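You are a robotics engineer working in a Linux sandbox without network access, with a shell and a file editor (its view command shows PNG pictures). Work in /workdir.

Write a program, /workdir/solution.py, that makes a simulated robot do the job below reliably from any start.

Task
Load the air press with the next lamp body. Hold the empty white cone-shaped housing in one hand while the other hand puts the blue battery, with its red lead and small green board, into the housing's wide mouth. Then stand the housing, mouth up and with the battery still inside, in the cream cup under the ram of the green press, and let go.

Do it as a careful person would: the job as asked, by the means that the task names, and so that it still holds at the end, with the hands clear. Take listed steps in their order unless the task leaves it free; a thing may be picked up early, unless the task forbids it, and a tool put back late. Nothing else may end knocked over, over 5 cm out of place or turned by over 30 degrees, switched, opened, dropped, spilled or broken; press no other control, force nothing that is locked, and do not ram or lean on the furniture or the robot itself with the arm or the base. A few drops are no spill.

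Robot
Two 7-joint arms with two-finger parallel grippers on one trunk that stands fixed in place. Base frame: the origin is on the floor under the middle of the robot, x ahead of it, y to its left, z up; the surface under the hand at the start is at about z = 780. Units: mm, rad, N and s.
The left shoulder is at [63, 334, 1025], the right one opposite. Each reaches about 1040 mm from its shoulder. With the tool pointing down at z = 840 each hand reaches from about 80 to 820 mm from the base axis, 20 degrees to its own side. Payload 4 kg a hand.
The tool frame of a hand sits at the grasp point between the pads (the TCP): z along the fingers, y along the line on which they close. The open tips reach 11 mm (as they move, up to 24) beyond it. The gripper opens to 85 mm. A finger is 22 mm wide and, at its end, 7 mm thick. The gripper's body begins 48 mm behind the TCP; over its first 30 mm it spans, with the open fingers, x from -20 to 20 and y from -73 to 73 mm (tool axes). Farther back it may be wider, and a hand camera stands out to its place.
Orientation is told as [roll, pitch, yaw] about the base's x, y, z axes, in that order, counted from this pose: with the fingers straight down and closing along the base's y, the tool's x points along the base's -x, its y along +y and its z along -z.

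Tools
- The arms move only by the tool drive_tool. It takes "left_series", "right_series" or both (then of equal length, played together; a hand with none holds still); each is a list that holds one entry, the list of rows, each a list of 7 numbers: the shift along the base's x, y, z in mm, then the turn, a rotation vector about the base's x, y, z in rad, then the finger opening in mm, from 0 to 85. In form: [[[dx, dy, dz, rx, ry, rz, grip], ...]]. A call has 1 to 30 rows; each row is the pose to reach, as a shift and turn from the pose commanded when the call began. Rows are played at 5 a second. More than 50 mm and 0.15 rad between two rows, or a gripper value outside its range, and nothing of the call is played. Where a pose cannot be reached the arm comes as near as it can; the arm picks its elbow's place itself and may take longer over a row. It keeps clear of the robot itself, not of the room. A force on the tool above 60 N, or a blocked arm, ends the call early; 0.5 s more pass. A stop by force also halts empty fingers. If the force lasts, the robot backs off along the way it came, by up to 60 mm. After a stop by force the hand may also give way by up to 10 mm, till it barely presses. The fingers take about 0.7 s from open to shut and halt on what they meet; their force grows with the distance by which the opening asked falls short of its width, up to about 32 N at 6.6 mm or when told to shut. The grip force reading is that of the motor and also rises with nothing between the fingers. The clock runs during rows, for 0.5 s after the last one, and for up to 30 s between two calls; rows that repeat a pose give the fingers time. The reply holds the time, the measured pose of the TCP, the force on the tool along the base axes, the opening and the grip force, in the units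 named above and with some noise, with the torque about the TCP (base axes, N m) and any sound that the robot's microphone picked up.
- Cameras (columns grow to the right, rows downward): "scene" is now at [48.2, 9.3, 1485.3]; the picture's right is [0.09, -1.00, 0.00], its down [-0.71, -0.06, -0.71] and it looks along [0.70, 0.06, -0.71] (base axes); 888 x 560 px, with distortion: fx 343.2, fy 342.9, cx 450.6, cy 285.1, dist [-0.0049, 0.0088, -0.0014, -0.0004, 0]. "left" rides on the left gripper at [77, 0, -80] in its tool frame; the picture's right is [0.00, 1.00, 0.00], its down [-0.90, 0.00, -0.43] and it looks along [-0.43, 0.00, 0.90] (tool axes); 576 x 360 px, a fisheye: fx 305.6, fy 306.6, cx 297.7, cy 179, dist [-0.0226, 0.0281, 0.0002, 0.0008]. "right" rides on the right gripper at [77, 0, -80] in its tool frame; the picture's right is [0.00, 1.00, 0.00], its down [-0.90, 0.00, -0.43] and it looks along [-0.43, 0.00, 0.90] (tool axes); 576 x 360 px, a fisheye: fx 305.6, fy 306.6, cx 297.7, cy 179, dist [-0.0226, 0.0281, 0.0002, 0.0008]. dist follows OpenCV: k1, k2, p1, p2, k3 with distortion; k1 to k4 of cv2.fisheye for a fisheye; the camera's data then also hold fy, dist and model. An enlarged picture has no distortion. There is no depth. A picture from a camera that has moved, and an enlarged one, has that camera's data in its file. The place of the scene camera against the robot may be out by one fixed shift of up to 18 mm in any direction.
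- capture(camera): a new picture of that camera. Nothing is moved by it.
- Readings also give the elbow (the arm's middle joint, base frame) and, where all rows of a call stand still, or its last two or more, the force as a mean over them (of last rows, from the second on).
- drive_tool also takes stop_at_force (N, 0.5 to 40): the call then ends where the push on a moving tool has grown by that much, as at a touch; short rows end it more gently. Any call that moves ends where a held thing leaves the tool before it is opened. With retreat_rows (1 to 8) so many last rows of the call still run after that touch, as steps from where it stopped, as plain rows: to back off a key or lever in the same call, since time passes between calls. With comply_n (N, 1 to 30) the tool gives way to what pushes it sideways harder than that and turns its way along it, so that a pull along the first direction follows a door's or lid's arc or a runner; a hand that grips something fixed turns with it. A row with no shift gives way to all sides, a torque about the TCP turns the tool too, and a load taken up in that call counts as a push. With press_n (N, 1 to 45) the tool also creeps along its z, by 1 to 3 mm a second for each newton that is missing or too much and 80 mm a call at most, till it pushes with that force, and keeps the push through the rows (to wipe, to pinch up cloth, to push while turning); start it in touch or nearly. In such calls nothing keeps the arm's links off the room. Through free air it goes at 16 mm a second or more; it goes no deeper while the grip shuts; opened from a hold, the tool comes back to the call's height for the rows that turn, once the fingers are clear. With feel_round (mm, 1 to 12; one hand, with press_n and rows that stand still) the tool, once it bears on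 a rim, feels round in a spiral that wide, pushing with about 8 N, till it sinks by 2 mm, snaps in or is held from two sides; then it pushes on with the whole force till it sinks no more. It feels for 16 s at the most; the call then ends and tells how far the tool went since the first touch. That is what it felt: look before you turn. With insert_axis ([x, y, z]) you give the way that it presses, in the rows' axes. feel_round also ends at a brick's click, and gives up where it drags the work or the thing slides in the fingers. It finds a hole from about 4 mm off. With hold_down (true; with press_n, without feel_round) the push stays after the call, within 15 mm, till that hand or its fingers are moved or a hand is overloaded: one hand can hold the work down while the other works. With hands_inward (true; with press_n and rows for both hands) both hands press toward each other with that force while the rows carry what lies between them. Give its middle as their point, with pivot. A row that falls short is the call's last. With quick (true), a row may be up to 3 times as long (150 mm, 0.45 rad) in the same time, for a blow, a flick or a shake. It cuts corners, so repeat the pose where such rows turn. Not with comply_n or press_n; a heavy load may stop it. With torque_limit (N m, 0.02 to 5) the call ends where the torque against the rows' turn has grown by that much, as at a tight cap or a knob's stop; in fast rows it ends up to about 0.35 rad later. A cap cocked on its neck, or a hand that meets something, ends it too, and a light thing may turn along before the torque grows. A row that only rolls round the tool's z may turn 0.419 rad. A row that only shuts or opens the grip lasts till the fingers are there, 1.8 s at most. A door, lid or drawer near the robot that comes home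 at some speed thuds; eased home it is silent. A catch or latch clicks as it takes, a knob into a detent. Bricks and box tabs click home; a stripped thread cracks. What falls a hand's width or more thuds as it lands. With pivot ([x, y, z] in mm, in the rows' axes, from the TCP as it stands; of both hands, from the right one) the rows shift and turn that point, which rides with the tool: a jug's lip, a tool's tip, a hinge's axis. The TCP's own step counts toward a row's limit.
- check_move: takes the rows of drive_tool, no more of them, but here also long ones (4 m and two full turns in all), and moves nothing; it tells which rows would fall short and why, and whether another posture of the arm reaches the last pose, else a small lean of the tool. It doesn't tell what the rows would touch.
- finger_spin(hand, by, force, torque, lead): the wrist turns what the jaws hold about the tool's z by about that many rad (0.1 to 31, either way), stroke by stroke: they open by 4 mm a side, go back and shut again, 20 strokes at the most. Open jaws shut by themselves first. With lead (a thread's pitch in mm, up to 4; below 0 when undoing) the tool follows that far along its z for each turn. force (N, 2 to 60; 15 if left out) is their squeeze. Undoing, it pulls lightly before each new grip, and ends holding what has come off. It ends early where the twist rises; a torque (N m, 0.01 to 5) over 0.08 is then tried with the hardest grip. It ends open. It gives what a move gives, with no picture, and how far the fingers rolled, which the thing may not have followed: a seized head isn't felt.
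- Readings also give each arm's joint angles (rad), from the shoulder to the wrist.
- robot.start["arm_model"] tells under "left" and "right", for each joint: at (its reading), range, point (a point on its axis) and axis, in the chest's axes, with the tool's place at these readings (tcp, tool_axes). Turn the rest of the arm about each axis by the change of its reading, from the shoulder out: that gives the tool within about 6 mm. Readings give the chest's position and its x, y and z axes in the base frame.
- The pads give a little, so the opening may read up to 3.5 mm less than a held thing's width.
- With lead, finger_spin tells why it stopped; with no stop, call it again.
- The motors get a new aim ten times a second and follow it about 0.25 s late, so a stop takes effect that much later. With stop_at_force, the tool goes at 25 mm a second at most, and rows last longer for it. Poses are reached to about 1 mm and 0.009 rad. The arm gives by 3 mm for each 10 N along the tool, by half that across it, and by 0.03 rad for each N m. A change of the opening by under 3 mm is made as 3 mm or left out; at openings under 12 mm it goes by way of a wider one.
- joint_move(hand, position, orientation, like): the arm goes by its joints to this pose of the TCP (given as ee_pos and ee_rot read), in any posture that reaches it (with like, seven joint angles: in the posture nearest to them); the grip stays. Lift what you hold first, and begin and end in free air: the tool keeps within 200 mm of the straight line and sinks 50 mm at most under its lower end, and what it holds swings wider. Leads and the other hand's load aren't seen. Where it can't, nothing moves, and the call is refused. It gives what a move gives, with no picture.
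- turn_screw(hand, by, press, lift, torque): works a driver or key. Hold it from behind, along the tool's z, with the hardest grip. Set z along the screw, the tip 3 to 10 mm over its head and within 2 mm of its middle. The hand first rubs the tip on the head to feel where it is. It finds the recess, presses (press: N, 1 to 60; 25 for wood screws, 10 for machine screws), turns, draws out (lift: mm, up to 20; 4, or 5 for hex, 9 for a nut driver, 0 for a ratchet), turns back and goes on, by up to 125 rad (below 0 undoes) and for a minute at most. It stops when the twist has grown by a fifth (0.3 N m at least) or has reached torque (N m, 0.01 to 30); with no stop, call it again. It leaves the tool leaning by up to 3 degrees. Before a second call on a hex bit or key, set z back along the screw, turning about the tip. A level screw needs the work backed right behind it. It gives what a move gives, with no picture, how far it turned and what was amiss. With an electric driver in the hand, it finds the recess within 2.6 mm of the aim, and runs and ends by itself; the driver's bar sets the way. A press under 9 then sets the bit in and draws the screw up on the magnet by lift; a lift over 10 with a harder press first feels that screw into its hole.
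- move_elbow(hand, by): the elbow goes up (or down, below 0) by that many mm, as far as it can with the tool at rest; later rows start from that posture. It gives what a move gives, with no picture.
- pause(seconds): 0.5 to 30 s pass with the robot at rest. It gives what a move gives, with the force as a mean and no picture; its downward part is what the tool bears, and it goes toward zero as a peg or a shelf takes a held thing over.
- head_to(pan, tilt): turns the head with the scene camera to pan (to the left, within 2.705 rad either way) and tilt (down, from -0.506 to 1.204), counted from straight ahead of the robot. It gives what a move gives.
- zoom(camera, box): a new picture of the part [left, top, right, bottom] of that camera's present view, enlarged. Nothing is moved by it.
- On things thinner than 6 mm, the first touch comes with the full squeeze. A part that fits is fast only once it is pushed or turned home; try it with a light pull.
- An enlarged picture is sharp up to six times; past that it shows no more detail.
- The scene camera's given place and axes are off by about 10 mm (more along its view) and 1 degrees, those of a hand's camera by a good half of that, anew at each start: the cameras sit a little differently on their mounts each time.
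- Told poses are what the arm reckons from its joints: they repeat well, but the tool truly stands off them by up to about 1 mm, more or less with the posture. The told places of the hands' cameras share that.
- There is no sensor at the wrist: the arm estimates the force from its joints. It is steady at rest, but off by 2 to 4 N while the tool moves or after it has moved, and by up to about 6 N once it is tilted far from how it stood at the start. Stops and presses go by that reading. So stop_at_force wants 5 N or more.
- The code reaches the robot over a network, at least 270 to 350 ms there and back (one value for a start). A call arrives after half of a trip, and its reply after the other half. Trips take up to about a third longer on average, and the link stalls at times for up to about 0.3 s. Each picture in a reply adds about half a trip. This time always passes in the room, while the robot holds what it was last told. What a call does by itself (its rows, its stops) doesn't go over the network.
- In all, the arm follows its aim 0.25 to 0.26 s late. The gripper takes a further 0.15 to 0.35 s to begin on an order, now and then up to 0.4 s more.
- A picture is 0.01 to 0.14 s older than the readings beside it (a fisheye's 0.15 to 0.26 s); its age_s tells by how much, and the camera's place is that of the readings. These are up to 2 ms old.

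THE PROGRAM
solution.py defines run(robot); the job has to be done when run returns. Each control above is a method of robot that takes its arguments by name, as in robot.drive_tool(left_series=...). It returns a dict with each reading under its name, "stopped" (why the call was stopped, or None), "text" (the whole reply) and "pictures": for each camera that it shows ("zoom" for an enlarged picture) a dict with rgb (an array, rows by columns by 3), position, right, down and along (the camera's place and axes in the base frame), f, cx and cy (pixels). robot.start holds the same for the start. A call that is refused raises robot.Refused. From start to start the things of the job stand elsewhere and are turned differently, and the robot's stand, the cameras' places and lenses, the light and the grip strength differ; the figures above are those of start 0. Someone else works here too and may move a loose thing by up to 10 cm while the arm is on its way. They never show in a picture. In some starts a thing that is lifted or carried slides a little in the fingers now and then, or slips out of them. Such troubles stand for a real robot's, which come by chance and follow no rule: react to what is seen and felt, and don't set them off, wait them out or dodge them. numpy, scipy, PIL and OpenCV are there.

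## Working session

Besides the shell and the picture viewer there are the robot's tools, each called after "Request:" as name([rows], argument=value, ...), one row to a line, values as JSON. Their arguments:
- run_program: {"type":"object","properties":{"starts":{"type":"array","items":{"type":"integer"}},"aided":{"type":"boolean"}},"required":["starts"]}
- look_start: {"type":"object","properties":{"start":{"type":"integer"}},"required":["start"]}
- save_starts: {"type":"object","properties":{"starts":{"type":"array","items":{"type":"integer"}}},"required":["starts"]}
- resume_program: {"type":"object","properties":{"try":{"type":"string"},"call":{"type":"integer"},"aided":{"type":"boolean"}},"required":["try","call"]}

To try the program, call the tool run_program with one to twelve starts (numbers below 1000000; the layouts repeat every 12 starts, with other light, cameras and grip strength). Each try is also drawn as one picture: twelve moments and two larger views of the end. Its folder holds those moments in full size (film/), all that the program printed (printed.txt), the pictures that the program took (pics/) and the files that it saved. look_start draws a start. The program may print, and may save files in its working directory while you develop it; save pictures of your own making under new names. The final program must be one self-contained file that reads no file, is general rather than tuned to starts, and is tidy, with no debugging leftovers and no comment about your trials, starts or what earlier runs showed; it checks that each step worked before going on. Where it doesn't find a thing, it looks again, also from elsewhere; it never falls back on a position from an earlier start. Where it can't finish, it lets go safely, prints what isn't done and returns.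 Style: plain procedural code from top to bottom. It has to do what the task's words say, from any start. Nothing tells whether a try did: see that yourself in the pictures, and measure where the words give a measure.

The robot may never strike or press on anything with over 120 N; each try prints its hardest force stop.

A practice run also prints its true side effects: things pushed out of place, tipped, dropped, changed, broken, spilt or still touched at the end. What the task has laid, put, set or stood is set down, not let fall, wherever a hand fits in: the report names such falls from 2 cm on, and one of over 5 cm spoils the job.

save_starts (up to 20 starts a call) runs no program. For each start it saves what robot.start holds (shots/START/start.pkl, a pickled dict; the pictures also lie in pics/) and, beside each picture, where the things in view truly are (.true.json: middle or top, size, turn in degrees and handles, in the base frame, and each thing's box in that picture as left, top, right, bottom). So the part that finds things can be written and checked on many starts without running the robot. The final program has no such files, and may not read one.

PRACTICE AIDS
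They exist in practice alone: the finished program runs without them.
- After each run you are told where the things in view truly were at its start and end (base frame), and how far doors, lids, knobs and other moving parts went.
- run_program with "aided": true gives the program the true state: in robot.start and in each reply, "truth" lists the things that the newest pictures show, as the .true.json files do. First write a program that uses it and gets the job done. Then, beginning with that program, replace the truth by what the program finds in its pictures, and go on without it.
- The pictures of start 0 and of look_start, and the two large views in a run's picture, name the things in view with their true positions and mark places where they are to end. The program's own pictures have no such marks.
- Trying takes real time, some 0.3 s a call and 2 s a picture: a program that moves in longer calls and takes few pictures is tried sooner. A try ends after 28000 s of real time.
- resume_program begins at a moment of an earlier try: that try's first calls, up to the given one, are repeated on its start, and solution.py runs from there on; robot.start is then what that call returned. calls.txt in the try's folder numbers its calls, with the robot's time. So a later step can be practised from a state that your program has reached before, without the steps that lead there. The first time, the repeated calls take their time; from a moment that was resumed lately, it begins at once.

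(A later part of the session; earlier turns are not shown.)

View /tmp/m0.png

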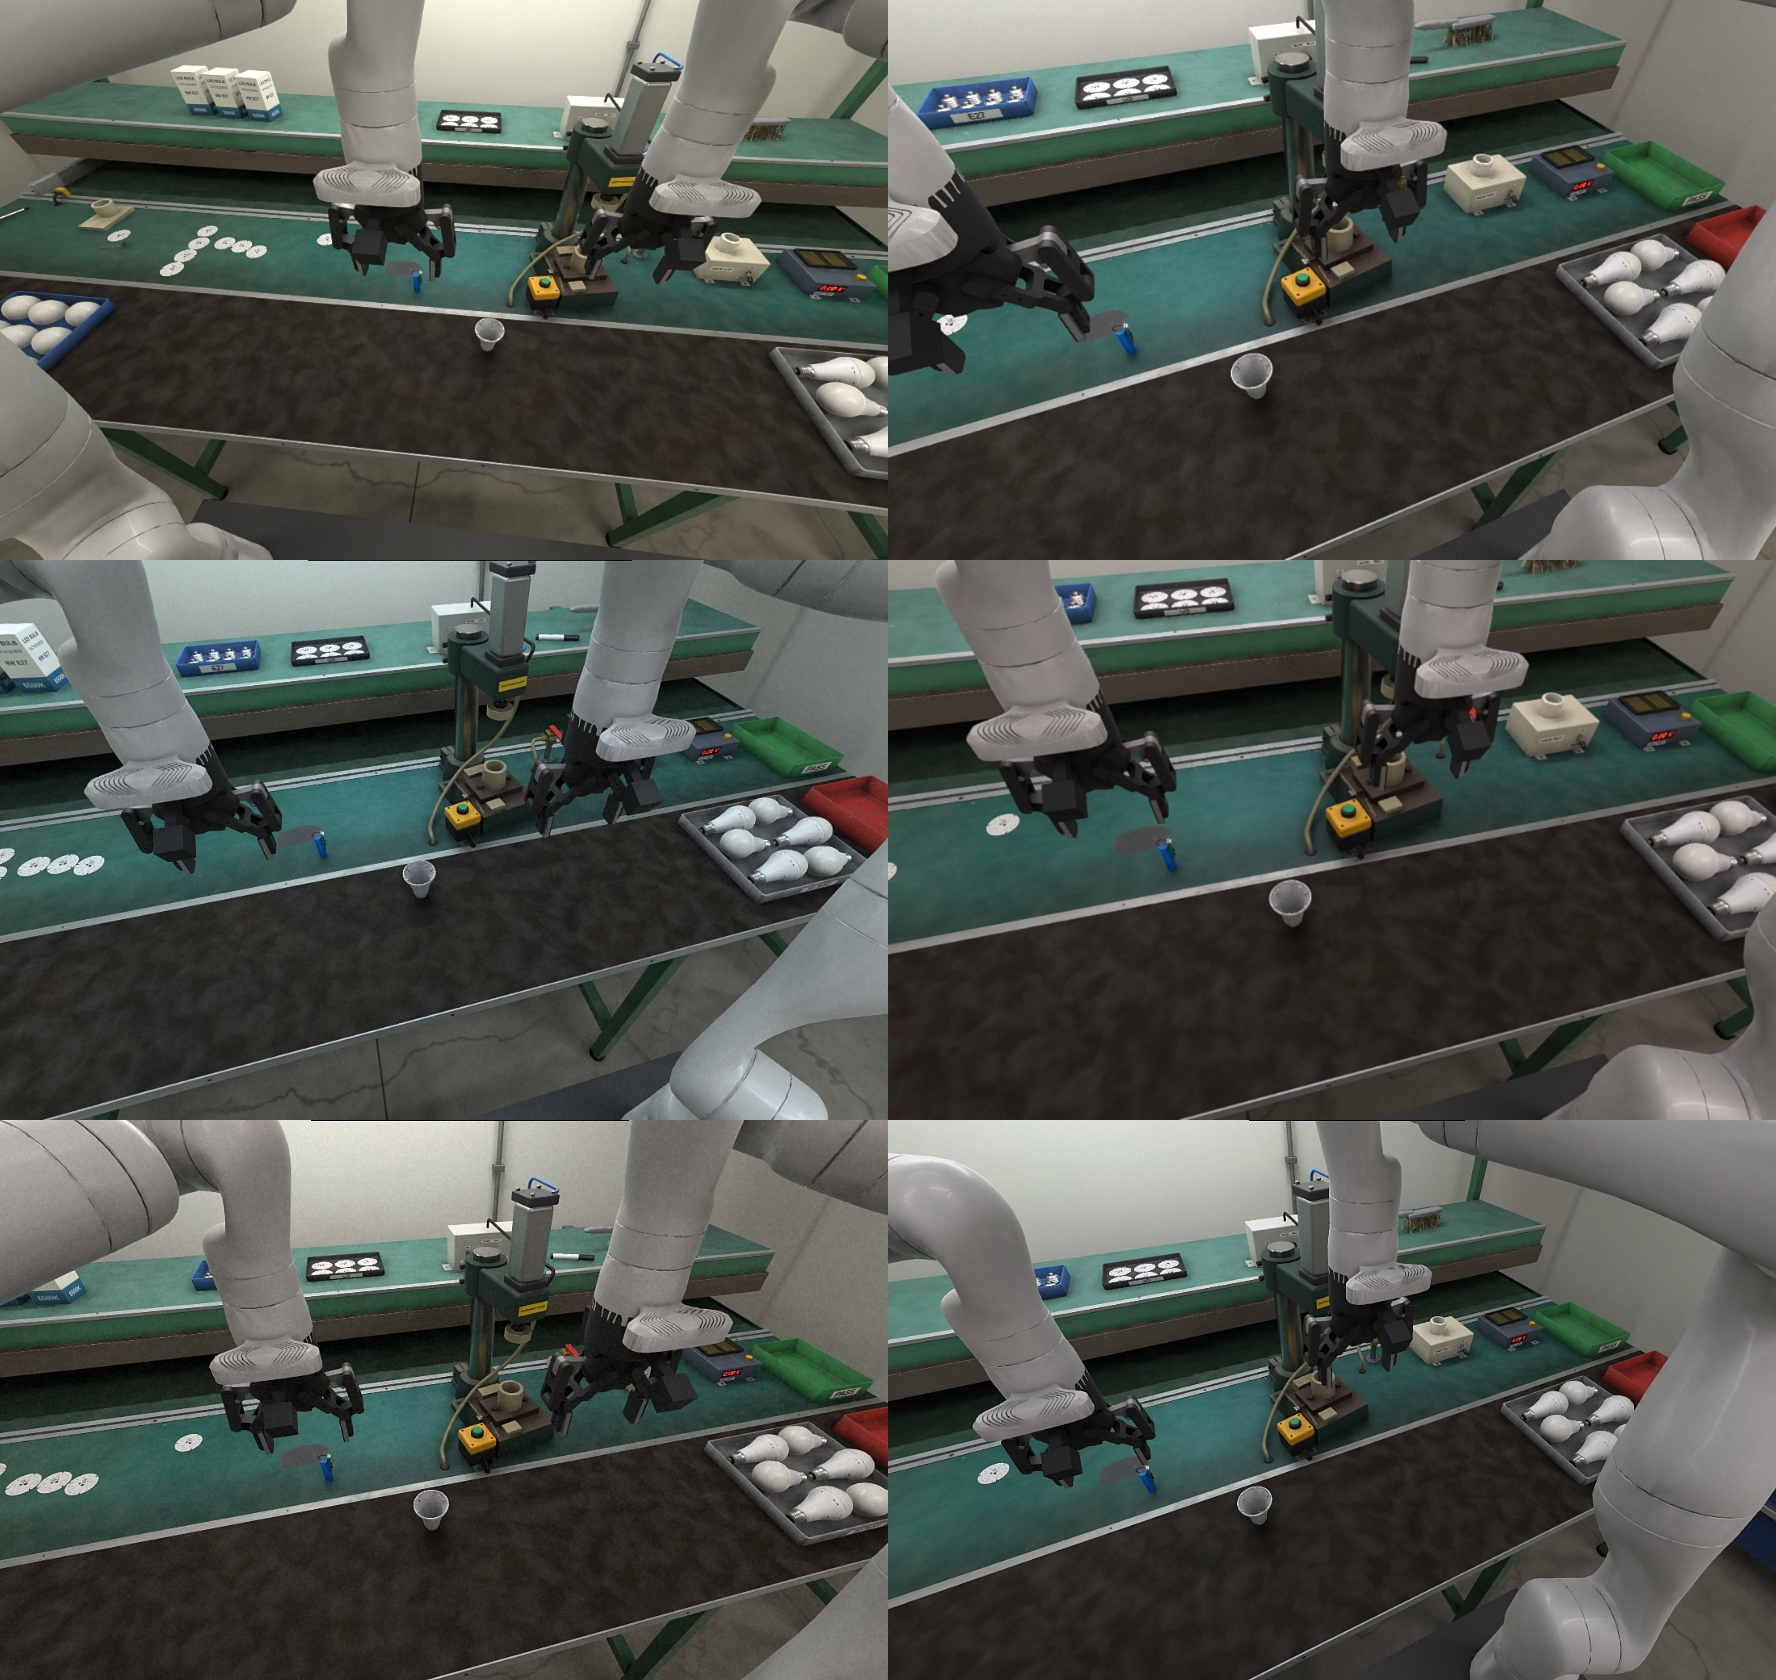

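View /tmp/m1.png

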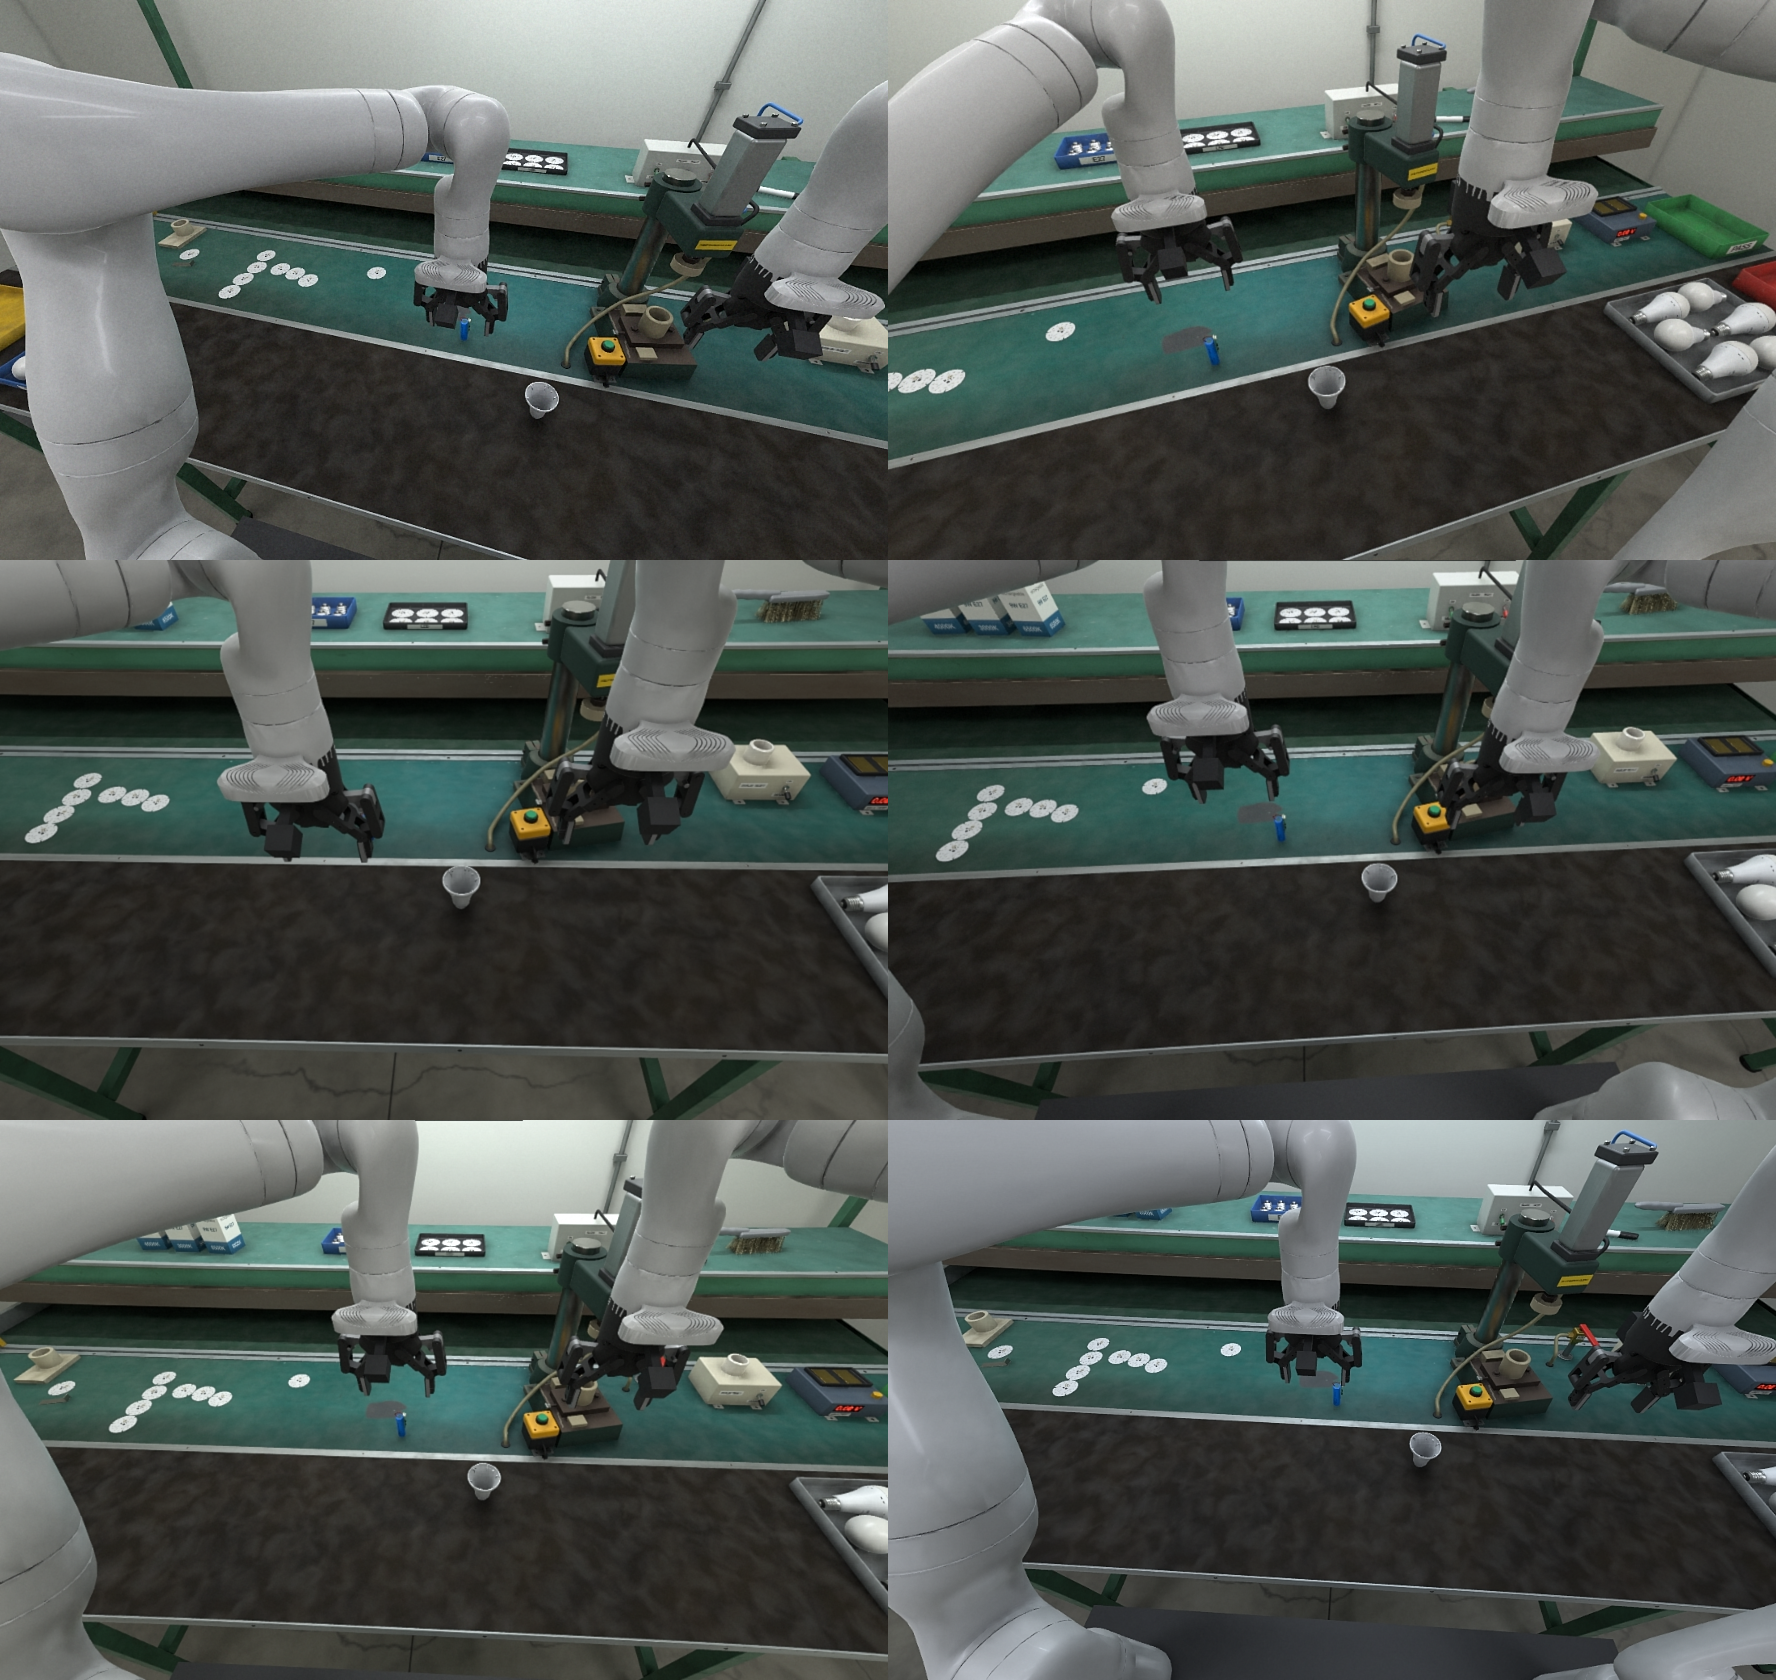

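```bash
mkdir -p /workdir/dev; cd /workdir; cat > dev/base.py <<'EOF'
import numpy as np, cv2
from scipy.spatial.transform import Rotation as Rot
R0 = np.diag([-1.0, 1.0, -1.0])
S = {}
def upd(r):
    for k, v in r.items():
        if k.startswith(('left_', 'right_')): S[k] = v
    if 'truth' in r:
        S.setdefault('T', {})
        tr = r['truth']
        S['rawtruth'] = tr
    return r
def pose(h):
    return np.array(S[h + '_ee_pos'], float), Rot.from_euler('xyz', S[h + '_ee_rot']).as_matrix() @ R0
def axes(yaw, down):
    """tool z heading yaw, dipping by down; camera above"""
    z = np.array([np.cos(yaw) * np.cos(down), np.sin(yaw) * np.cos(down), -np.sin(down)])
    y = np.array([np.sin(yaw), -np.cos(yaw), 0])
    return np.column_stack([np.cross(y, z), y, z])
def rows_to(h, p, R, g, step=40, turn=0.13):
    p0, Ra = pose(h)
    d = np.array(p, float) - p0
    w = Rot.from_matrix(R @ Ra.T).as_rotvec() if R is not None else np.zeros(3)
    n = int(max(1, np.ceil(np.linalg.norm(d) / step), np.ceil(np.linalg.norm(w) / turn)))
    return [[*map(float, d * (i + 1) / n), *map(float, w * (i + 1) / n), float(g)] for i in range(n)]
def go(robot, h, p, R, g, step=40, **kw):
    rows = rows_to(h, p, R, g, step)
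    r = upd(robot.drive_tool(**{h + '_series': [rows]}, **kw))
    print(h, 'go', np.round(p, 1), '->', r[h + '_ee_pos'], r[h + '_ee_rot'], 'F', r[h + '_wrist_force'], 'w', r[h + '_width'], r['stopped'], list(r.get('pictures', {})), np.round(r[h + '_joint angles'], 2), r[h + '_elbow'])
    return r
def eul(R):
    return [float(v) for v in Rot.from_matrix(R @ R0).as_euler('xyz')]
def jm(robot, h, p, R, **kw):
    r = upd(robot.joint_move(hand=h, position=[float(v) for v in p], orientation=eul(R), **kw))
    print(h, 'jm', np.round(p, 1), '->', r[h + '_ee_pos'], r[h + '_ee_rot'], r['stopped'], np.round(r[h + '_joint angles'], 2), r[h + '_elbow'])
    return r
def project(pic, P):
    P = np.atleast_2d(P) - pic['position']
    c = np.stack([P @ pic['right'], P @ pic['down'], P @ pic['along']], -1)
    x, y = c[:, 0] / c[:, 2], c[:, 1] / c[:, 2]
    m = pic.get('model'); k = pic.get('dist')
    if m == 'fisheye':
        rr = np.hypot(c[:, 0], c[:, 1]) + 1e-12
        t = np.arctan2(rr, c[:, 2])
        td = t * (1 + k[0] * t**2 + k[1] * t**4 + k[2] * t**6 + k[3] * t**8)
        x, y = c[:, 0] / rr * td, c[:, 1] / rr * td
    elif m == 'radial':
        r2 = x * x + y * y
        q = 1 + k[0] * r2 + k[1] * r2**2 + k[4] * r2**3
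        x, y = x * q + 2 * k[2] * x * y + k[3] * (r2 + 2 * x * x), y * q + k[2] * (r2 + 2 * y * y) + 2 * k[3] * x * y
    return np.stack([pic['f'] * x + pic['cx'], pic.get('fy', pic['f']) * y + pic['cy']], -1)
def zoom_at(robot, cam, pic, P, half):
    u, v = project(pic, P)[0]
    r = robot.zoom(camera=cam, box=[int(u - half), int(v - half), int(u + half), int(v + half)])
    z = r['pictures']['zoom']
    print('zoom', cam, round(u), round(v), {a: (b if a != 'rgb' else b.shape) for a, b in z.items()})
    return z
EOF
cat > dev/e1.py <<'EOF'
def run(robot):
    upd(robot.start)
    print(robot.start.get('truth'))
    H = np.array([530, -50, 816.]); B = np.array([700, 150, 812.]); N = np.array([776, -296, 871.])
    r = go(robot, 'right', [350, -420, 1150], None, 85)
    print(r['text']); print(r.keys())
    r = go(robot, 'left', [400, 330, 1150], None, 85)
    r = robot.capture(camera='scene'); pic = r['pictures']['scene']
    print(r['text'])
    zoom_at(robot, 'scene', pic, H, 45)
    zoom_at(robot, 'scene', pic, B, 45)
    zoom_at(robot, 'scene', pic, N, 70)
    c = robot.check_move(right_series=[rows_to('right', [380, -300, 1000], axes(0, 0.5), 85)]); print(c['text'])
    jm(robot, 'right', [380, -300, 1000], axes(0, 0.5))
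    robot.capture(camera='right')
    robot.capture(camera='scene')
    r = go(robot, 'right', [620, -270, 960], axes(-0.2, 0.2), 85)
    r = robot.capture(camera='right'); pic = r['pictures']['right']
    zoom_at(robot, 'right', pic, N, 70)
    robot.capture(camera='scene')
    r = go(robot, 'right', [420, -200, 930], axes(0.5, 0.3), 85)
    r = go(robot, 'right', [450, -95, 830], axes(0.5, 0.3), 85)
    r = robot.capture(camera='right'); pic = r['pictures']['right']
    zoom_at(robot, 'right', pic, H, 90)
    robot.capture(camera='scene')
    r = go(robot, 'left', [690, 150, 900], None, 85)
    r = robot.capture(camera='left'); pic = r['pictures']['left']
    zoom_at(robot, 'left', pic, B, 70)
    r = go(robot, 'left', [660, 150, 830], None, 85)
    r = robot.capture(camera='left'); pic = r['pictures']['left']
    zoom_at(robot, 'left', pic, B, 70)
EOF
cat dev/base.py dev/e1.py > solution.py
```

```text
(no output)
```

Request:
run_program(starts=[0], aided=true)

```text
start 0: the program crashed; ended at 9 s after 8 calls; force stops 0; side effects: none; picture: runs/003_start0/film.png
truly, at the start (base frame, mm): fitted housing middle [530.0, -50.0, 816.0], turned -90.0 degrees; battery middle [700.0, 150.0, 812.0], turned -90.0 degrees; press nest top [776.0, -296.0, 871.0], turned -78.0 degrees; press ram middle [776.0, -296.0, 1079.0], slid to 0.0 (shut 0.0, open 105.0); green press button middle [696.0, -191.0, 857.0], slid to -0.0 (shut 0.0, open 5.0); thin nylon block middle [705.0, -278.0, 840.0], turned -78.0 degrees
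truly, at the end (base frame, mm): fitted housing middle [530.0, -50.0, 816.0], turned -90.0 degrees; battery middle [700.0, 150.0, 812.0], turned -90.0 degrees; press nest top [776.0, -296.0, 871.0], turned -78.0 degrees; press ram middle [776.0, -296.0, 1079.0], slid to 0.0 (shut 0.0, open 105.0)
truly, parts that move: press ram slides from 0 (shut) to 105 (open) mm: 0 at the start, 0 to 0 on the way, 0 at the end; green press button slides from 0 (shut) to 5 (open) mm: -0 at the start, -0 to -0 on the way, -0 at the end
rce', 'left_torque', 'left_width', 'left_grasp_force', 'left_joint angles', 'left_elbow', 'right_ee_pos', 'right_ee_rot', 'right_wrist_force', 'right_torque', 'right_width', 'right_grasp_force', 'right_joint angles', 'right_elbow', "right joints allow a turn about the tool's z of", 'chest position', 'chest axes', 'head pan, tilt', 'truth', 'pictures'])
left go [ 400  330 1150] -> [400.1, 330.4, 1150.5] [0.0, 0.0, 0.0] F [-0.3, 0.1, -0.4] w 85.2 None [] [-0.7   0.11 -0.79  1.44  0.08  1.62  3.06] [88.1, 362.9, 1443.0]
taken
zoom scene 494 343 {'position': array([  48.2,    9.3, 1485.3]), 'right': array([ 0.0885, -0.9961,  0.    ]), 'down': array([-0.7052, -0.0627, -0.7063]), 'along': array([ 0.7035,  0.0625, -0.7079]), 'f': 2134.6, 'cx': 179.7, 'cy': -74.0, 'age_s': 0.032, 'rgb': (562, 888, 3)}
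zoom scene 421 288 {'position': array([  48.2,    9.3, 1485.3]), 'right': array([ 0.0885, -0.9961,  0.    ]), 'down': array([-0.7052, -0.0627, -0.7063]), 'along': array([ 0.7035,  0.0625, -0.7079]), 'f': 2140.4, 'cx': 634.8, 'cy': 268.9, 'age_s': 0.031, 'rgb': (562, 888, 3)}
zoom scene 587 263 {'position': array([  48.2,    9.3, 1485.3]), 'right': array([ 0.0885, -0.9961,  0.    ]), 'down': array([-0.7052, -0.0627, -0.7063]), 'along': array([ 0.7035,  0.0625, -0.7079]), 'f': 1375.1, 'cx': -99.4, 'cy': 373.1, 'age_s': 0.033, 'rgb': (562, 888, 3)}
right hand would fall short: row 19, 20, 21, 22, 23, 24, 25 (row 19: joint 4 at its end (1 is at the shoulder); short by 4.0 mm and 0.052 rad; no clear posture reaches the last pose from here; it does with the tool turned by [-0.175, 0.367, -0.332] rad about the base axes)
Traceback (most recent call last):
  File "solution.py", line 71, in run
    jm(robot, 'right', [380, -300, 1000], axes(0, 0.5))
    ~~^^^^^^^^^^^^^^^^^^^^^^^^^^^^^^^^^^^^^^^^^^^^^^^^^
  File "solution.py", line 34, in jm
    r = upd(robot.joint_move(hand=h, position=[float(v) for v in p], orientation=eul(R), **kw))
            ~~~~~~~~~~~~~~~~^^^^^^^^^^^^^^^^^^^^^^^^^^^^^^^^^^^^^^^^^^^^^^^^^^^^^^^^^^^^^^^^^^
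Refused: it found no way there; nothing moved
```

```bash
cd /workdir; ls -R runs/003_start0; cat runs/003_start0/calls.txt; head -c 3500 runs/003_start0/printed.txt
```

```text
runs/003_start0:
calls.txt
film
film.png
pics
printed.txt
solution.py

runs/003_start0/film:
00_0s.png
01_0s.png
02_6s.png
03_6s.png
04_6s.png
05_6s.png
06_6s.png
07_6s.png
08_6s.png
09_6s.png
10_9s.png
11_9s.png

runs/003_start0/pics:
000_left.json
000_left.png
000_right.json
000_right.png
000_scene.json
000_scene.png
004_scene.json
004_scene.png
005_zoom.json
005_zoom.png
006_zoom.json
006_zoom.png
007_zoom.json
007_zoom.png
1 2.4 s drive_tool
2 5.8 s drive_tool
3 6.1 s capture
4 6.6 s zoom
5 7.2 s zoom
6 7.8 s zoom
7 8.3 s check_move
[{'name': 'fitted housing', 'centre': [530.0, -50.0, 816.0], 'size': [67.0, 67.0, 72.0], 'yaw': -90.0, 'tilt': 0, 'foot_top_z': [780.0, 852.0]}, {'name': 'battery', 'centre': [700.0, 150.0, 812.0], 'size': [18.0, 18.0, 65.0], 'yaw': -90.0, 'tilt': 0, 'foot_top_z': [780.0, 845.0]}, {'name': 'press nest', 'top': [776.0, -296.0, 871.0], 'size': [38.0, 38.0], 'yaw': -78.0}, {'name': 'press ram', 'centre': [776.0, -296.0, 1079.0], 'moves': 'slides', 'axis': [0.0, 0.0, -1.0], 'now': 0.0, 'shut_open': [0.0, 105.0]}, {'name': 'green press button', 'centre': [696.0, -191.0, 857.0], 'moves': 'slides', 'axis': [0.0, 0.0, -1.0], 'now': -0.0, 'shut_open': [0.0, 5.0]}, {'name': 'thin nylon block', 'centre': [705.0, -278.0, 840.0], 'size': [40.0, 30.0, 11.0], 'yaw': -78.0, 'tilt': 0, 'foot_top_z': [835.0, 846.0]}]
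right go [ 350 -420 1150] -> [350.3, -420.6, 1150.2] [0.005, -0.004, 0.002] F [-0.2, -0.6, 0.6] w 85.2 None [] [-1.64  0.32 -1.75  1.52  0.31  1.66  3.06] [38.1, -454.1, 1427.0]
clock: 2.4
left_ee_pos: [363.3, 97.9, 1178.8]
left_ee_rot: [0.0, 0.0, 0.0]
left_wrist_force: [0.2, 1.0, -0.7]
left_torque: [-0.04, -0.1, 0.12]
left_width: 85.2
left_grasp_force: 0.0
left_joint angles: [0.609, 0.171, -0.052, 1.243, 0.009, 1.726, 2.484]
left_elbow: [121.9, 292.9, 1439.1]
right_ee_pos: [350.3, -420.6, 1150.2]
right_ee_rot: [0.005, -0.004, 0.002]
right_wrist_force: [-0.2, -0.6, 0.6]
right_torque: [0.02, -0.09, -0.07]
right_width: 85.2
right_grasp_force: 0.2
right_joint angles: [-1.644, 0.318, -1.749, 1.525, 0.307, 1.665, 3.061]
right_elbow: [38.1, -454.1, 1427.0]
right joints allow a turn about the tool's z of: [6.283, -0.698]
chest position: [0.0, -0.2, 1024.8]
chest axes: [[1.0, 0.0, 0.0], [0.0, 1.0, 0.0], [0.0, 0.0, 1.0]]
head pan, tilt: [0.089, 0.787]
dict_keys(['stopped', 'text', 'clock', 'left_ee_pos', 'left_ee_rot', 'left_wrist_force', 'left_torque', 'left_width', 'left_grasp_force', 'left_joint angles', 'left_elbow', 'right_ee_pos', 'right_ee_rot', 'right_wrist_force', 'right_torque', 'right_width', 'right_grasp_force', 'right_joint angles', 'right_elbow', "right joints allow a turn about the tool's z of", 'chest position', 'chest axes', 'head pan, tilt', 'truth', 'pictures'])
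left go [ 400  330 1150] -> [400.1, 330.4, 1150.5] [0.0, 0.0, 0.0] F [-0.3, 0.1, -0.4] w 85.2 None [] [-0.7   0.11 -0.79  1.44  0.08  1.62  3.06] [88.1, 362.9, 1443.0]
taken
zoom scene 494 343 {'position': array([  48.2,    9.3, 1485.3]), 'right': array([ 0.0885, -0.9961,  0.    ]), 'down': array([-0.7052, -0.0627, -0.7063]), 'along': array([ 0.7035,  0.0625, -0.7079]), 'f': 2134.6, 'cx': 179.7, 'cy': -74.0, 'age_s': 0.032, 'rgb': (562, 888, 3)}
zoom scene 421 288 {'position': array([  48.2,    9.3, 1485.3]), 'right': array([ 0.0885, -0.9961,  0.    ]), 'down': array([-0.7052, -0.0627, -0.7063]), 'along': array([ 0.7035,  0.0625, -0.7079]), 'f': 2140.4, 'cx': 634.8, 'cy': 268.9, 'age_s': 0.031, 'rgb': (562, 888, 3)}
zoom scene 587 263 {'position': array([  48.2,    9.3, 1485.3]), 'right': array([ 0.0885, -0.9961,  0.    ]), 'down': array([-0.7052, -0.0627, -0.7063]), 'along': array([ 0.7035,  0.0625, -0.7079]), 'f': 1375.1, 'cx': -99.4, 'cy': 373.1, 'age_s': 0.033, 'rgb': (562, 888, 3)}
right hand would fall short: row 19, 20, 21, 22, 23, 24, 25 (row 19: joint 4 at its end (1 is at the shoulder); short by 4.0 mm and 0.052 rad; no clear posture reaches the last pose from here; it does with the tool turned by [-0.175, 0.367, -0.332] rad about the base axes)
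Traceback (most re
```

View /workdir/runs/003_start0/pics/005_zoom.png

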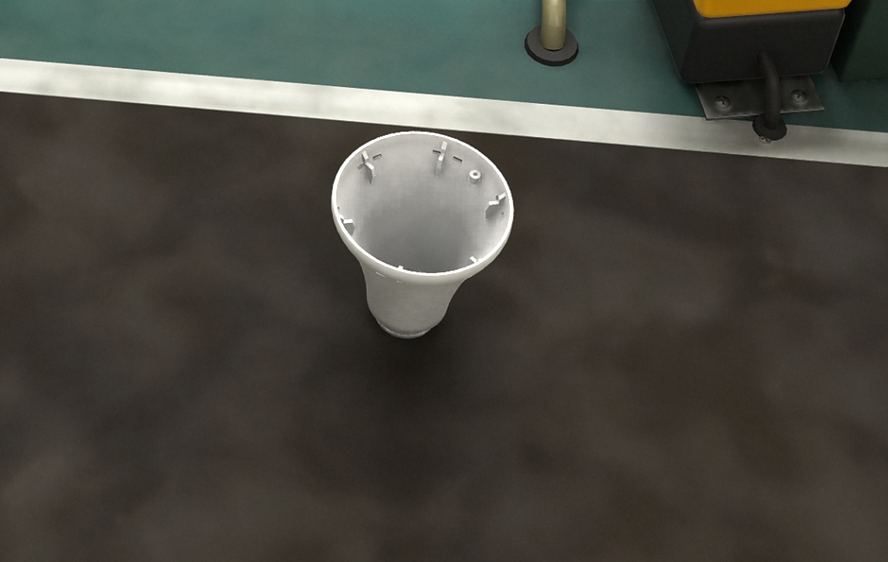

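View /workdir/runs/003_start0/pics/006_zoom.png

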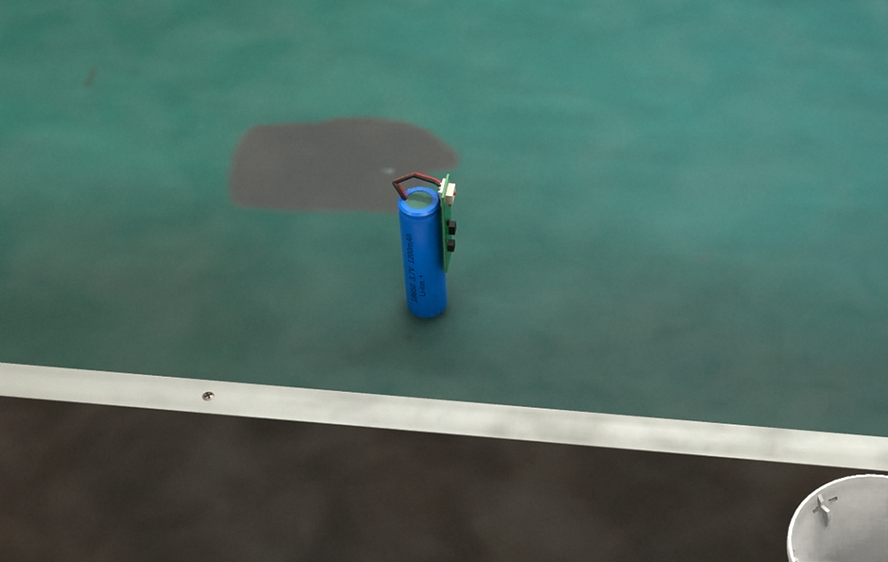

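View /workdir/runs/003_start0/pics/007_zoom.png

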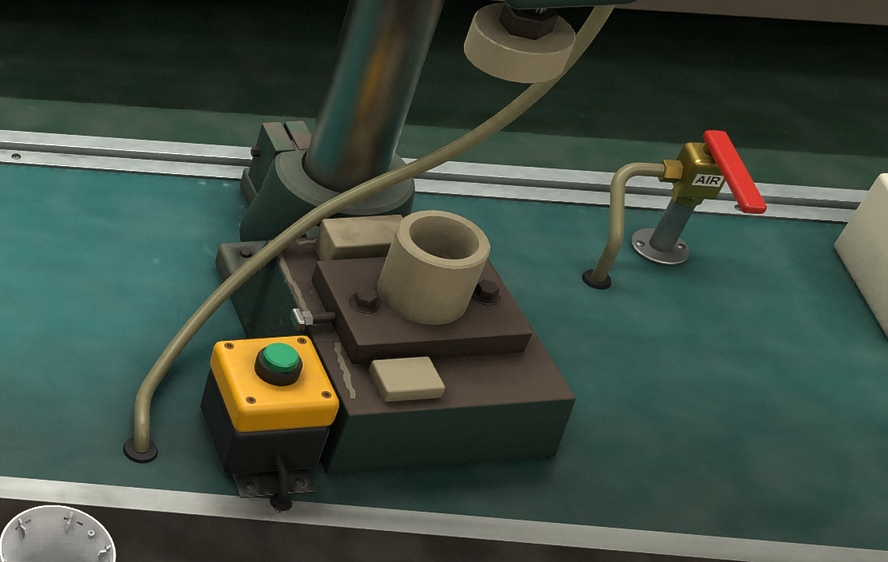

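View /workdir/runs/003_start0/film.png

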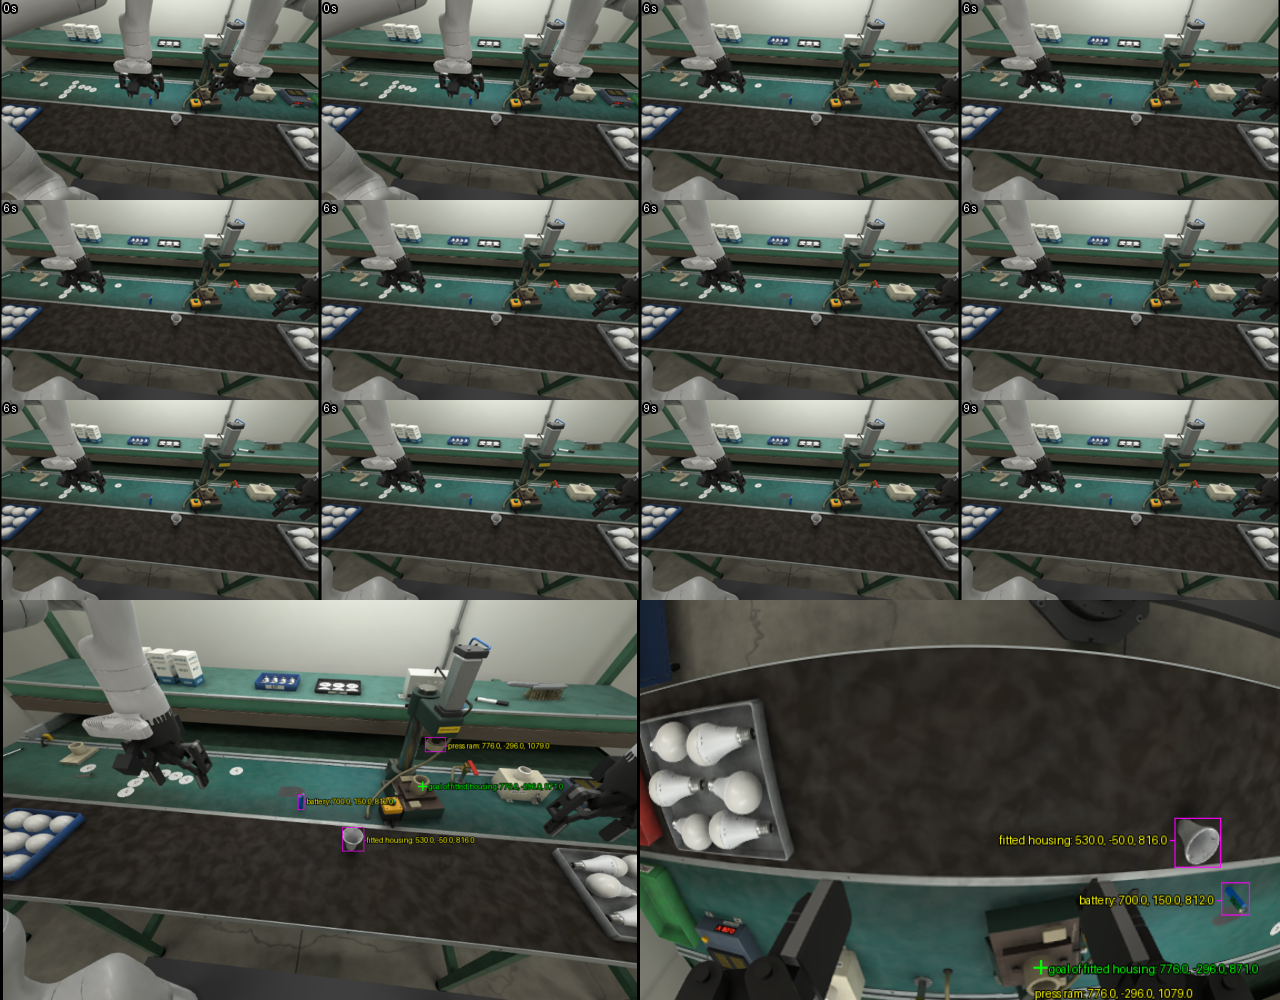

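```bash
cd /workdir; cat > dev/kin.py <<'EOF'
import numpy as np, pickle
from scipy.spatial.transform import Rotation as Rot
from scipy.optimize import least_squares
def fk(m, q, chest=np.array([0, 0, 1024.8])):
    R = np.eye(3); t = np.zeros(3); pts = []
    for a, p, q0, qi in zip(m['axis'], m['point'], m['at'], q):
        a = np.array(a); p = np.array(p)
        pts.append(R @ p + t + chest)
        Ri = Rot.from_rotvec(a / np.linalg.norm(a) * (qi - q0)).as_matrix()
        t = t + R @ (p - Ri @ p); R = R @ Ri
    return R @ np.array(m['tcp']) + t + chest, R @ np.array(m['tool_axes']).T, np.array(pts)
def ik(m, p, R, q0, w=0.5):
    lo, hi = np.array(m['range']).T
    def f(q):
        a, B, _ = fk(m, q)
        return np.r_[a - p, 300 * Rot.from_matrix(B @ R.T).as_rotvec(), w * (q - q0)]
    s = least_squares(f, np.clip(q0, lo + 1e-3, hi - 1e-3), bounds=(lo, hi))
    return s.x, np.linalg.norm(s.fun[:6])
EOF
cat > /tmp/t.py <<'EOF'
import sys; sys.path.insert(0,'/workdir/dev')
from kin import *; from base import *
np.set_printoptions(precision=2,suppress=True,linewidth=200)
d=pickle.load(open('/workdir/shots/0/start.pkl','rb')); m=d['arm_model']['right']
print(fk(m,[-1.644, 0.318, -1.749, 1.525, 0.307, 1.665, 3.061]))
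rng=np.random.default_rng(0)
lo,hi=np.array(m['range']).T
for p,yaw in [([530,-50,835],1.0),([480,-150,835],1.3),([776,-296,926],0.25)]:
    print(p,yaw)
    for i in range(14):
        q0=np.array([rng.uniform(-1.5,1),rng.uniform(0,1.5),rng.uniform(-1.5,1.5),2,rng.uniform(-3,3),rng.uniform(-2,2),rng.uniform(-3,3)])
        q,e=ik(m,np.array(p),axes(yaw,0.2),q0)
        if e<1: print(q,fk(m,q)[2][3],fk(m,q)[2][5])
EOF
python3 /tmp/t.py
```

```text
(array([ 350.35, -419.86, 1150.03]), array([[-1.  , -0.  ,  0.  ],
       [-0.  ,  1.  ,  0.01],
       [-0.  ,  0.01, -1.  ]]), array([[  60.  , -330.  ,  896.4 ],
       [  54.6 , -329.6 , 1024.8 ],
       [  43.47, -394.7 , 1224.66],
       [  37.95, -454.3 , 1426.41],
       [ 244.02, -431.29, 1449.  ],
       [ 349.03, -422.45, 1459.52],
       [ 349.78, -420.97, 1292.03]]))
[530, -50, 835] 1.0
[ 0.41  1.19  0.42  2.26 -2.34  1.84  3.05] [ 420.95 -178.17 1178.84] [ 365.96 -305.15  896.46]
[ 0.62  1.31  0.7   2.26 -2.47  2.04  2.81] [ 394.62  -98.15 1131.39] [ 365.96 -305.16  896.42]
[-0.79  1.95 -1.34  2.22 -0.07 -0.52  2.05] [ 328.55 -616.61  873.46] [ 366.   -305.22  896.31]
[-0.25  1.22 -0.42  2.23  0.91 -1.19  0.46] [ 439.52 -434.32 1173.62] [ 366.22 -305.35  896.35]
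[-0.3   1.24 -0.48  2.23 -2.24  1.14 -2.64] [ 437.46 -451.7  1165.44] [ 366.   -305.16  896.55]
[-0.19  1.19 -0.33  2.23  0.92 -1.26  0.4 ] [ 441.71 -407.37 1184.07] [ 366.22 -305.35  896.35]
[-0.07  1.15 -0.18  2.24 -2.23  1.38 -2.84] [ 443.01 -361.01 1196.24] [ 365.98 -305.15  896.53]
[ 0.23  1.14  0.19  2.25  0.87 -1.66  0.07] [ 434.83 -249.38 1198.15] [ 366.25 -305.35  896.41]
[-0.54  1.43 -0.82  2.22  0.79 -0.83  0.83] [ 412.6  -551.19 1086.77] [ 366.17 -305.33  896.3 ]
[ 0.41  1.19  0.42  2.26 -2.34  1.84  3.05] [ 420.95 -178.18 1178.84] [ 365.96 -305.15  896.46]
[-0.8   2.03 -1.4   2.22 -0.23 -0.54  2.25] [ 315.67 -611.13  843.77] [ 365.98 -305.2   896.33]
[-0.17  1.18 -0.31  2.24  0.92 -1.27  0.38] [ 442.03 -401.81 1185.9 ] [ 366.22 -305.35  896.36]
[480, -150, 835] 1.3
[-0.2   1.12  0.17  2.1   1.57 -1.52  0.07] [ 430.72 -409.04 1207.48] [ 399.02 -442.34  896.41]
[-1.    1.52 -0.98  2.07  2.31 -0.38 -0.42] [ 279.87 -687.75 1052.85] [ 399.03 -442.32  896.49]
[-1.06  1.64 -1.11  2.07 -0.31  0.27  2.24] [ 255.71 -701.87 1001.41] [ 398.72 -442.27  896.33]
[ 0.    1.17  0.43  2.1   1.49 -1.77  0.06] [ 448.02 -334.05 1187.54] [ 399.02 -442.34  896.41]
[-1.08  1.69 -1.16  2.07 -0.04  0.26  1.98] [ 247.5  -704.36  981.9 ] [ 398.76 -442.29  896.31]
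[-1.1   1.72 -1.2   2.07  0.15  0.26  1.79] [ 242.   -705.25  968.13] [ 398.78 -442.3   896.29]
[-0.81  1.3  -0.66  2.07  1.88 -0.72 -0.06] [ 334.41 -626.26 1143.17] [ 399.03 -442.34  896.43]
[-0.81  1.29 -0.66  2.07  1.87 -0.73 -0.05] [ 334.66 -625.9  1143.5 ] [ 399.02 -442.33  896.43]
[-0.73  1.24 -0.55  2.08  1.81 -0.84 -0.01] [ 351.53 -599.25 1164.76] [ 399.02 -442.34  896.42]
[-0.98  1.48 -0.94  2.07 -0.93  0.42  2.82] [ 287.44 -681.51 1067.47] [ 398.69 -442.24  896.42]
[776, -296, 926] 0.25
[-0.83  1.6  -1.43  1.91  3.05  0.83 -1.55] [ 336.12 -647.67 1020.11] [ 482.14 -371.07  987.63]
[0.6  2.09 2.07 1.96 3.05 1.51 0.93] [ 367.44 -136.92  811.56] [ 482.08 -371.14  987.28]
[-0.83  1.6  -1.43  1.91  3.05  0.83 -1.55] [ 336.12 -647.67 1020.1 ] [ 482.13 -371.07  987.63]
[-0.2   0.91 -0.15  1.93  0.38 -1.04 -0.  ] [ 383.31 -401.68 1284.39] [ 482.13 -371.22  987.42]
[-0.43  0.98 -0.49  1.92 -2.81  0.95 -2.85] [ 373.71 -479.81 1261.89] [ 482.07 -370.89  987.52]
[ 0.57  1.22  1.08  1.96 -2.84  1.41  2.12] [ 399.66 -123.   1162.31] [ 482.04 -370.94  987.32]
[-0.4   0.97 -0.45  1.92  0.34 -0.96  0.25] [ 374.99 -470.5  1265.85] [ 482.12 -371.21  987.38]
[-0.83  1.6  -1.43  1.91  3.05  0.83 -1.55] [ 336.13 -647.66 1020.14] [ 482.14 -371.07  987.64]
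[-0.83  1.6  -1.43  1.91  3.05  0.83 -1.55] [ 336.13 -647.67 1020.15] [ 482.14 -371.07  987.64]
[ 0.28  0.97  0.57  1.95 -2.76  1.25  2.59] [ 397.   -238.13 1259.46] [ 482.04 -370.89  987.39]
[ 0.59  1.27  1.14  1.96 -2.85  1.43  2.06] [ 399.24 -111.97 1145.28] [ 482.04 -370.95  987.31]
[-0.24  0.92 -0.21  1.93  0.37 -1.03  0.04] [ 381.78 -415.33 1282.15] [ 482.13 -371.22  987.41]
```

```bash
cd /workdir; cat > dev/e1.py <<'EOF'
def run(robot):
    upd(robot.start)
    H = np.array([530, -50, 816.]); B = np.array([700, 150, 812.]); N = np.array([776, -296, 871.])
    r = go(robot, 'left', [500, 300, 1100], None, 85)
    jm(robot, 'right', [470, -170, 980], axes(1.0, 0.5), like=[-0.25,1.1,-0.3,2.1,0.9,-1.2,0.4])
    robot.capture(camera='right')
    robot.capture(camera='scene')
    a = np.array([np.cos(1.2), np.sin(1.2), 0])
    r = go(robot, 'right', H - 130 * a + [0, 0, 10], axes(1.2, 0.15), 85)
    r = robot.capture(camera='right'); pic = r['pictures']['right']
    zoom_at(robot, 'right', pic, H, 70)
    r = go(robot, 'right', H - 50 * a + [0, 0, 14], axes(1.2, 0.15), 85)
    r = robot.capture(camera='right'); pic = r['pictures']['right']
    r = robot.capture(camera='scene'); pic = r['pictures']['scene']
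    zoom_at(robot, 'scene', pic, H + [-30, -80, 0], 90)
    r = go(robot, 'right', H - 80 * a + [0, 0, 150], axes(1.2, 0.15), 85)
    r = go(robot, 'right', [640, -325, 950], axes(0.21, 0.15), 85)
    r = robot.capture(camera='right'); pic = r['pictures']['right']
    zoom_at(robot, 'right', pic, N, 60)
    r = robot.capture(camera='scene'); pic = r['pictures']['scene']
    zoom_at(robot, 'scene', pic, N + [-60, 0, 80], 110)
    r = go(robot, 'right', [620, -330, 1000], axes(0.21, 0.0), 85)
    r = robot.capture(camera='right'); pic = r['pictures']['right']
    r = go(robot, 'left', [690, 150, 900], None, 85)
    r = robot.capture(camera='left'); pic = r['pictures']['left']
    zoom_at(robot, 'left', pic, B, 70)
    r = go(robot, 'left', [650, 150, 830], None, 85)
    r = robot.capture(camera='left'); pic = r['pictures']['left']
    zoom_at(robot, 'left', pic, B, 90)
    r = robot.capture(camera='scene'); pic = r['pictures']['scene']
    zoom_at(robot, 'scene', pic, B + [-60, 0, 60], 80)
EOF
cat dev/base.py dev/e1.py > solution.py
```

```text
(no output)
```

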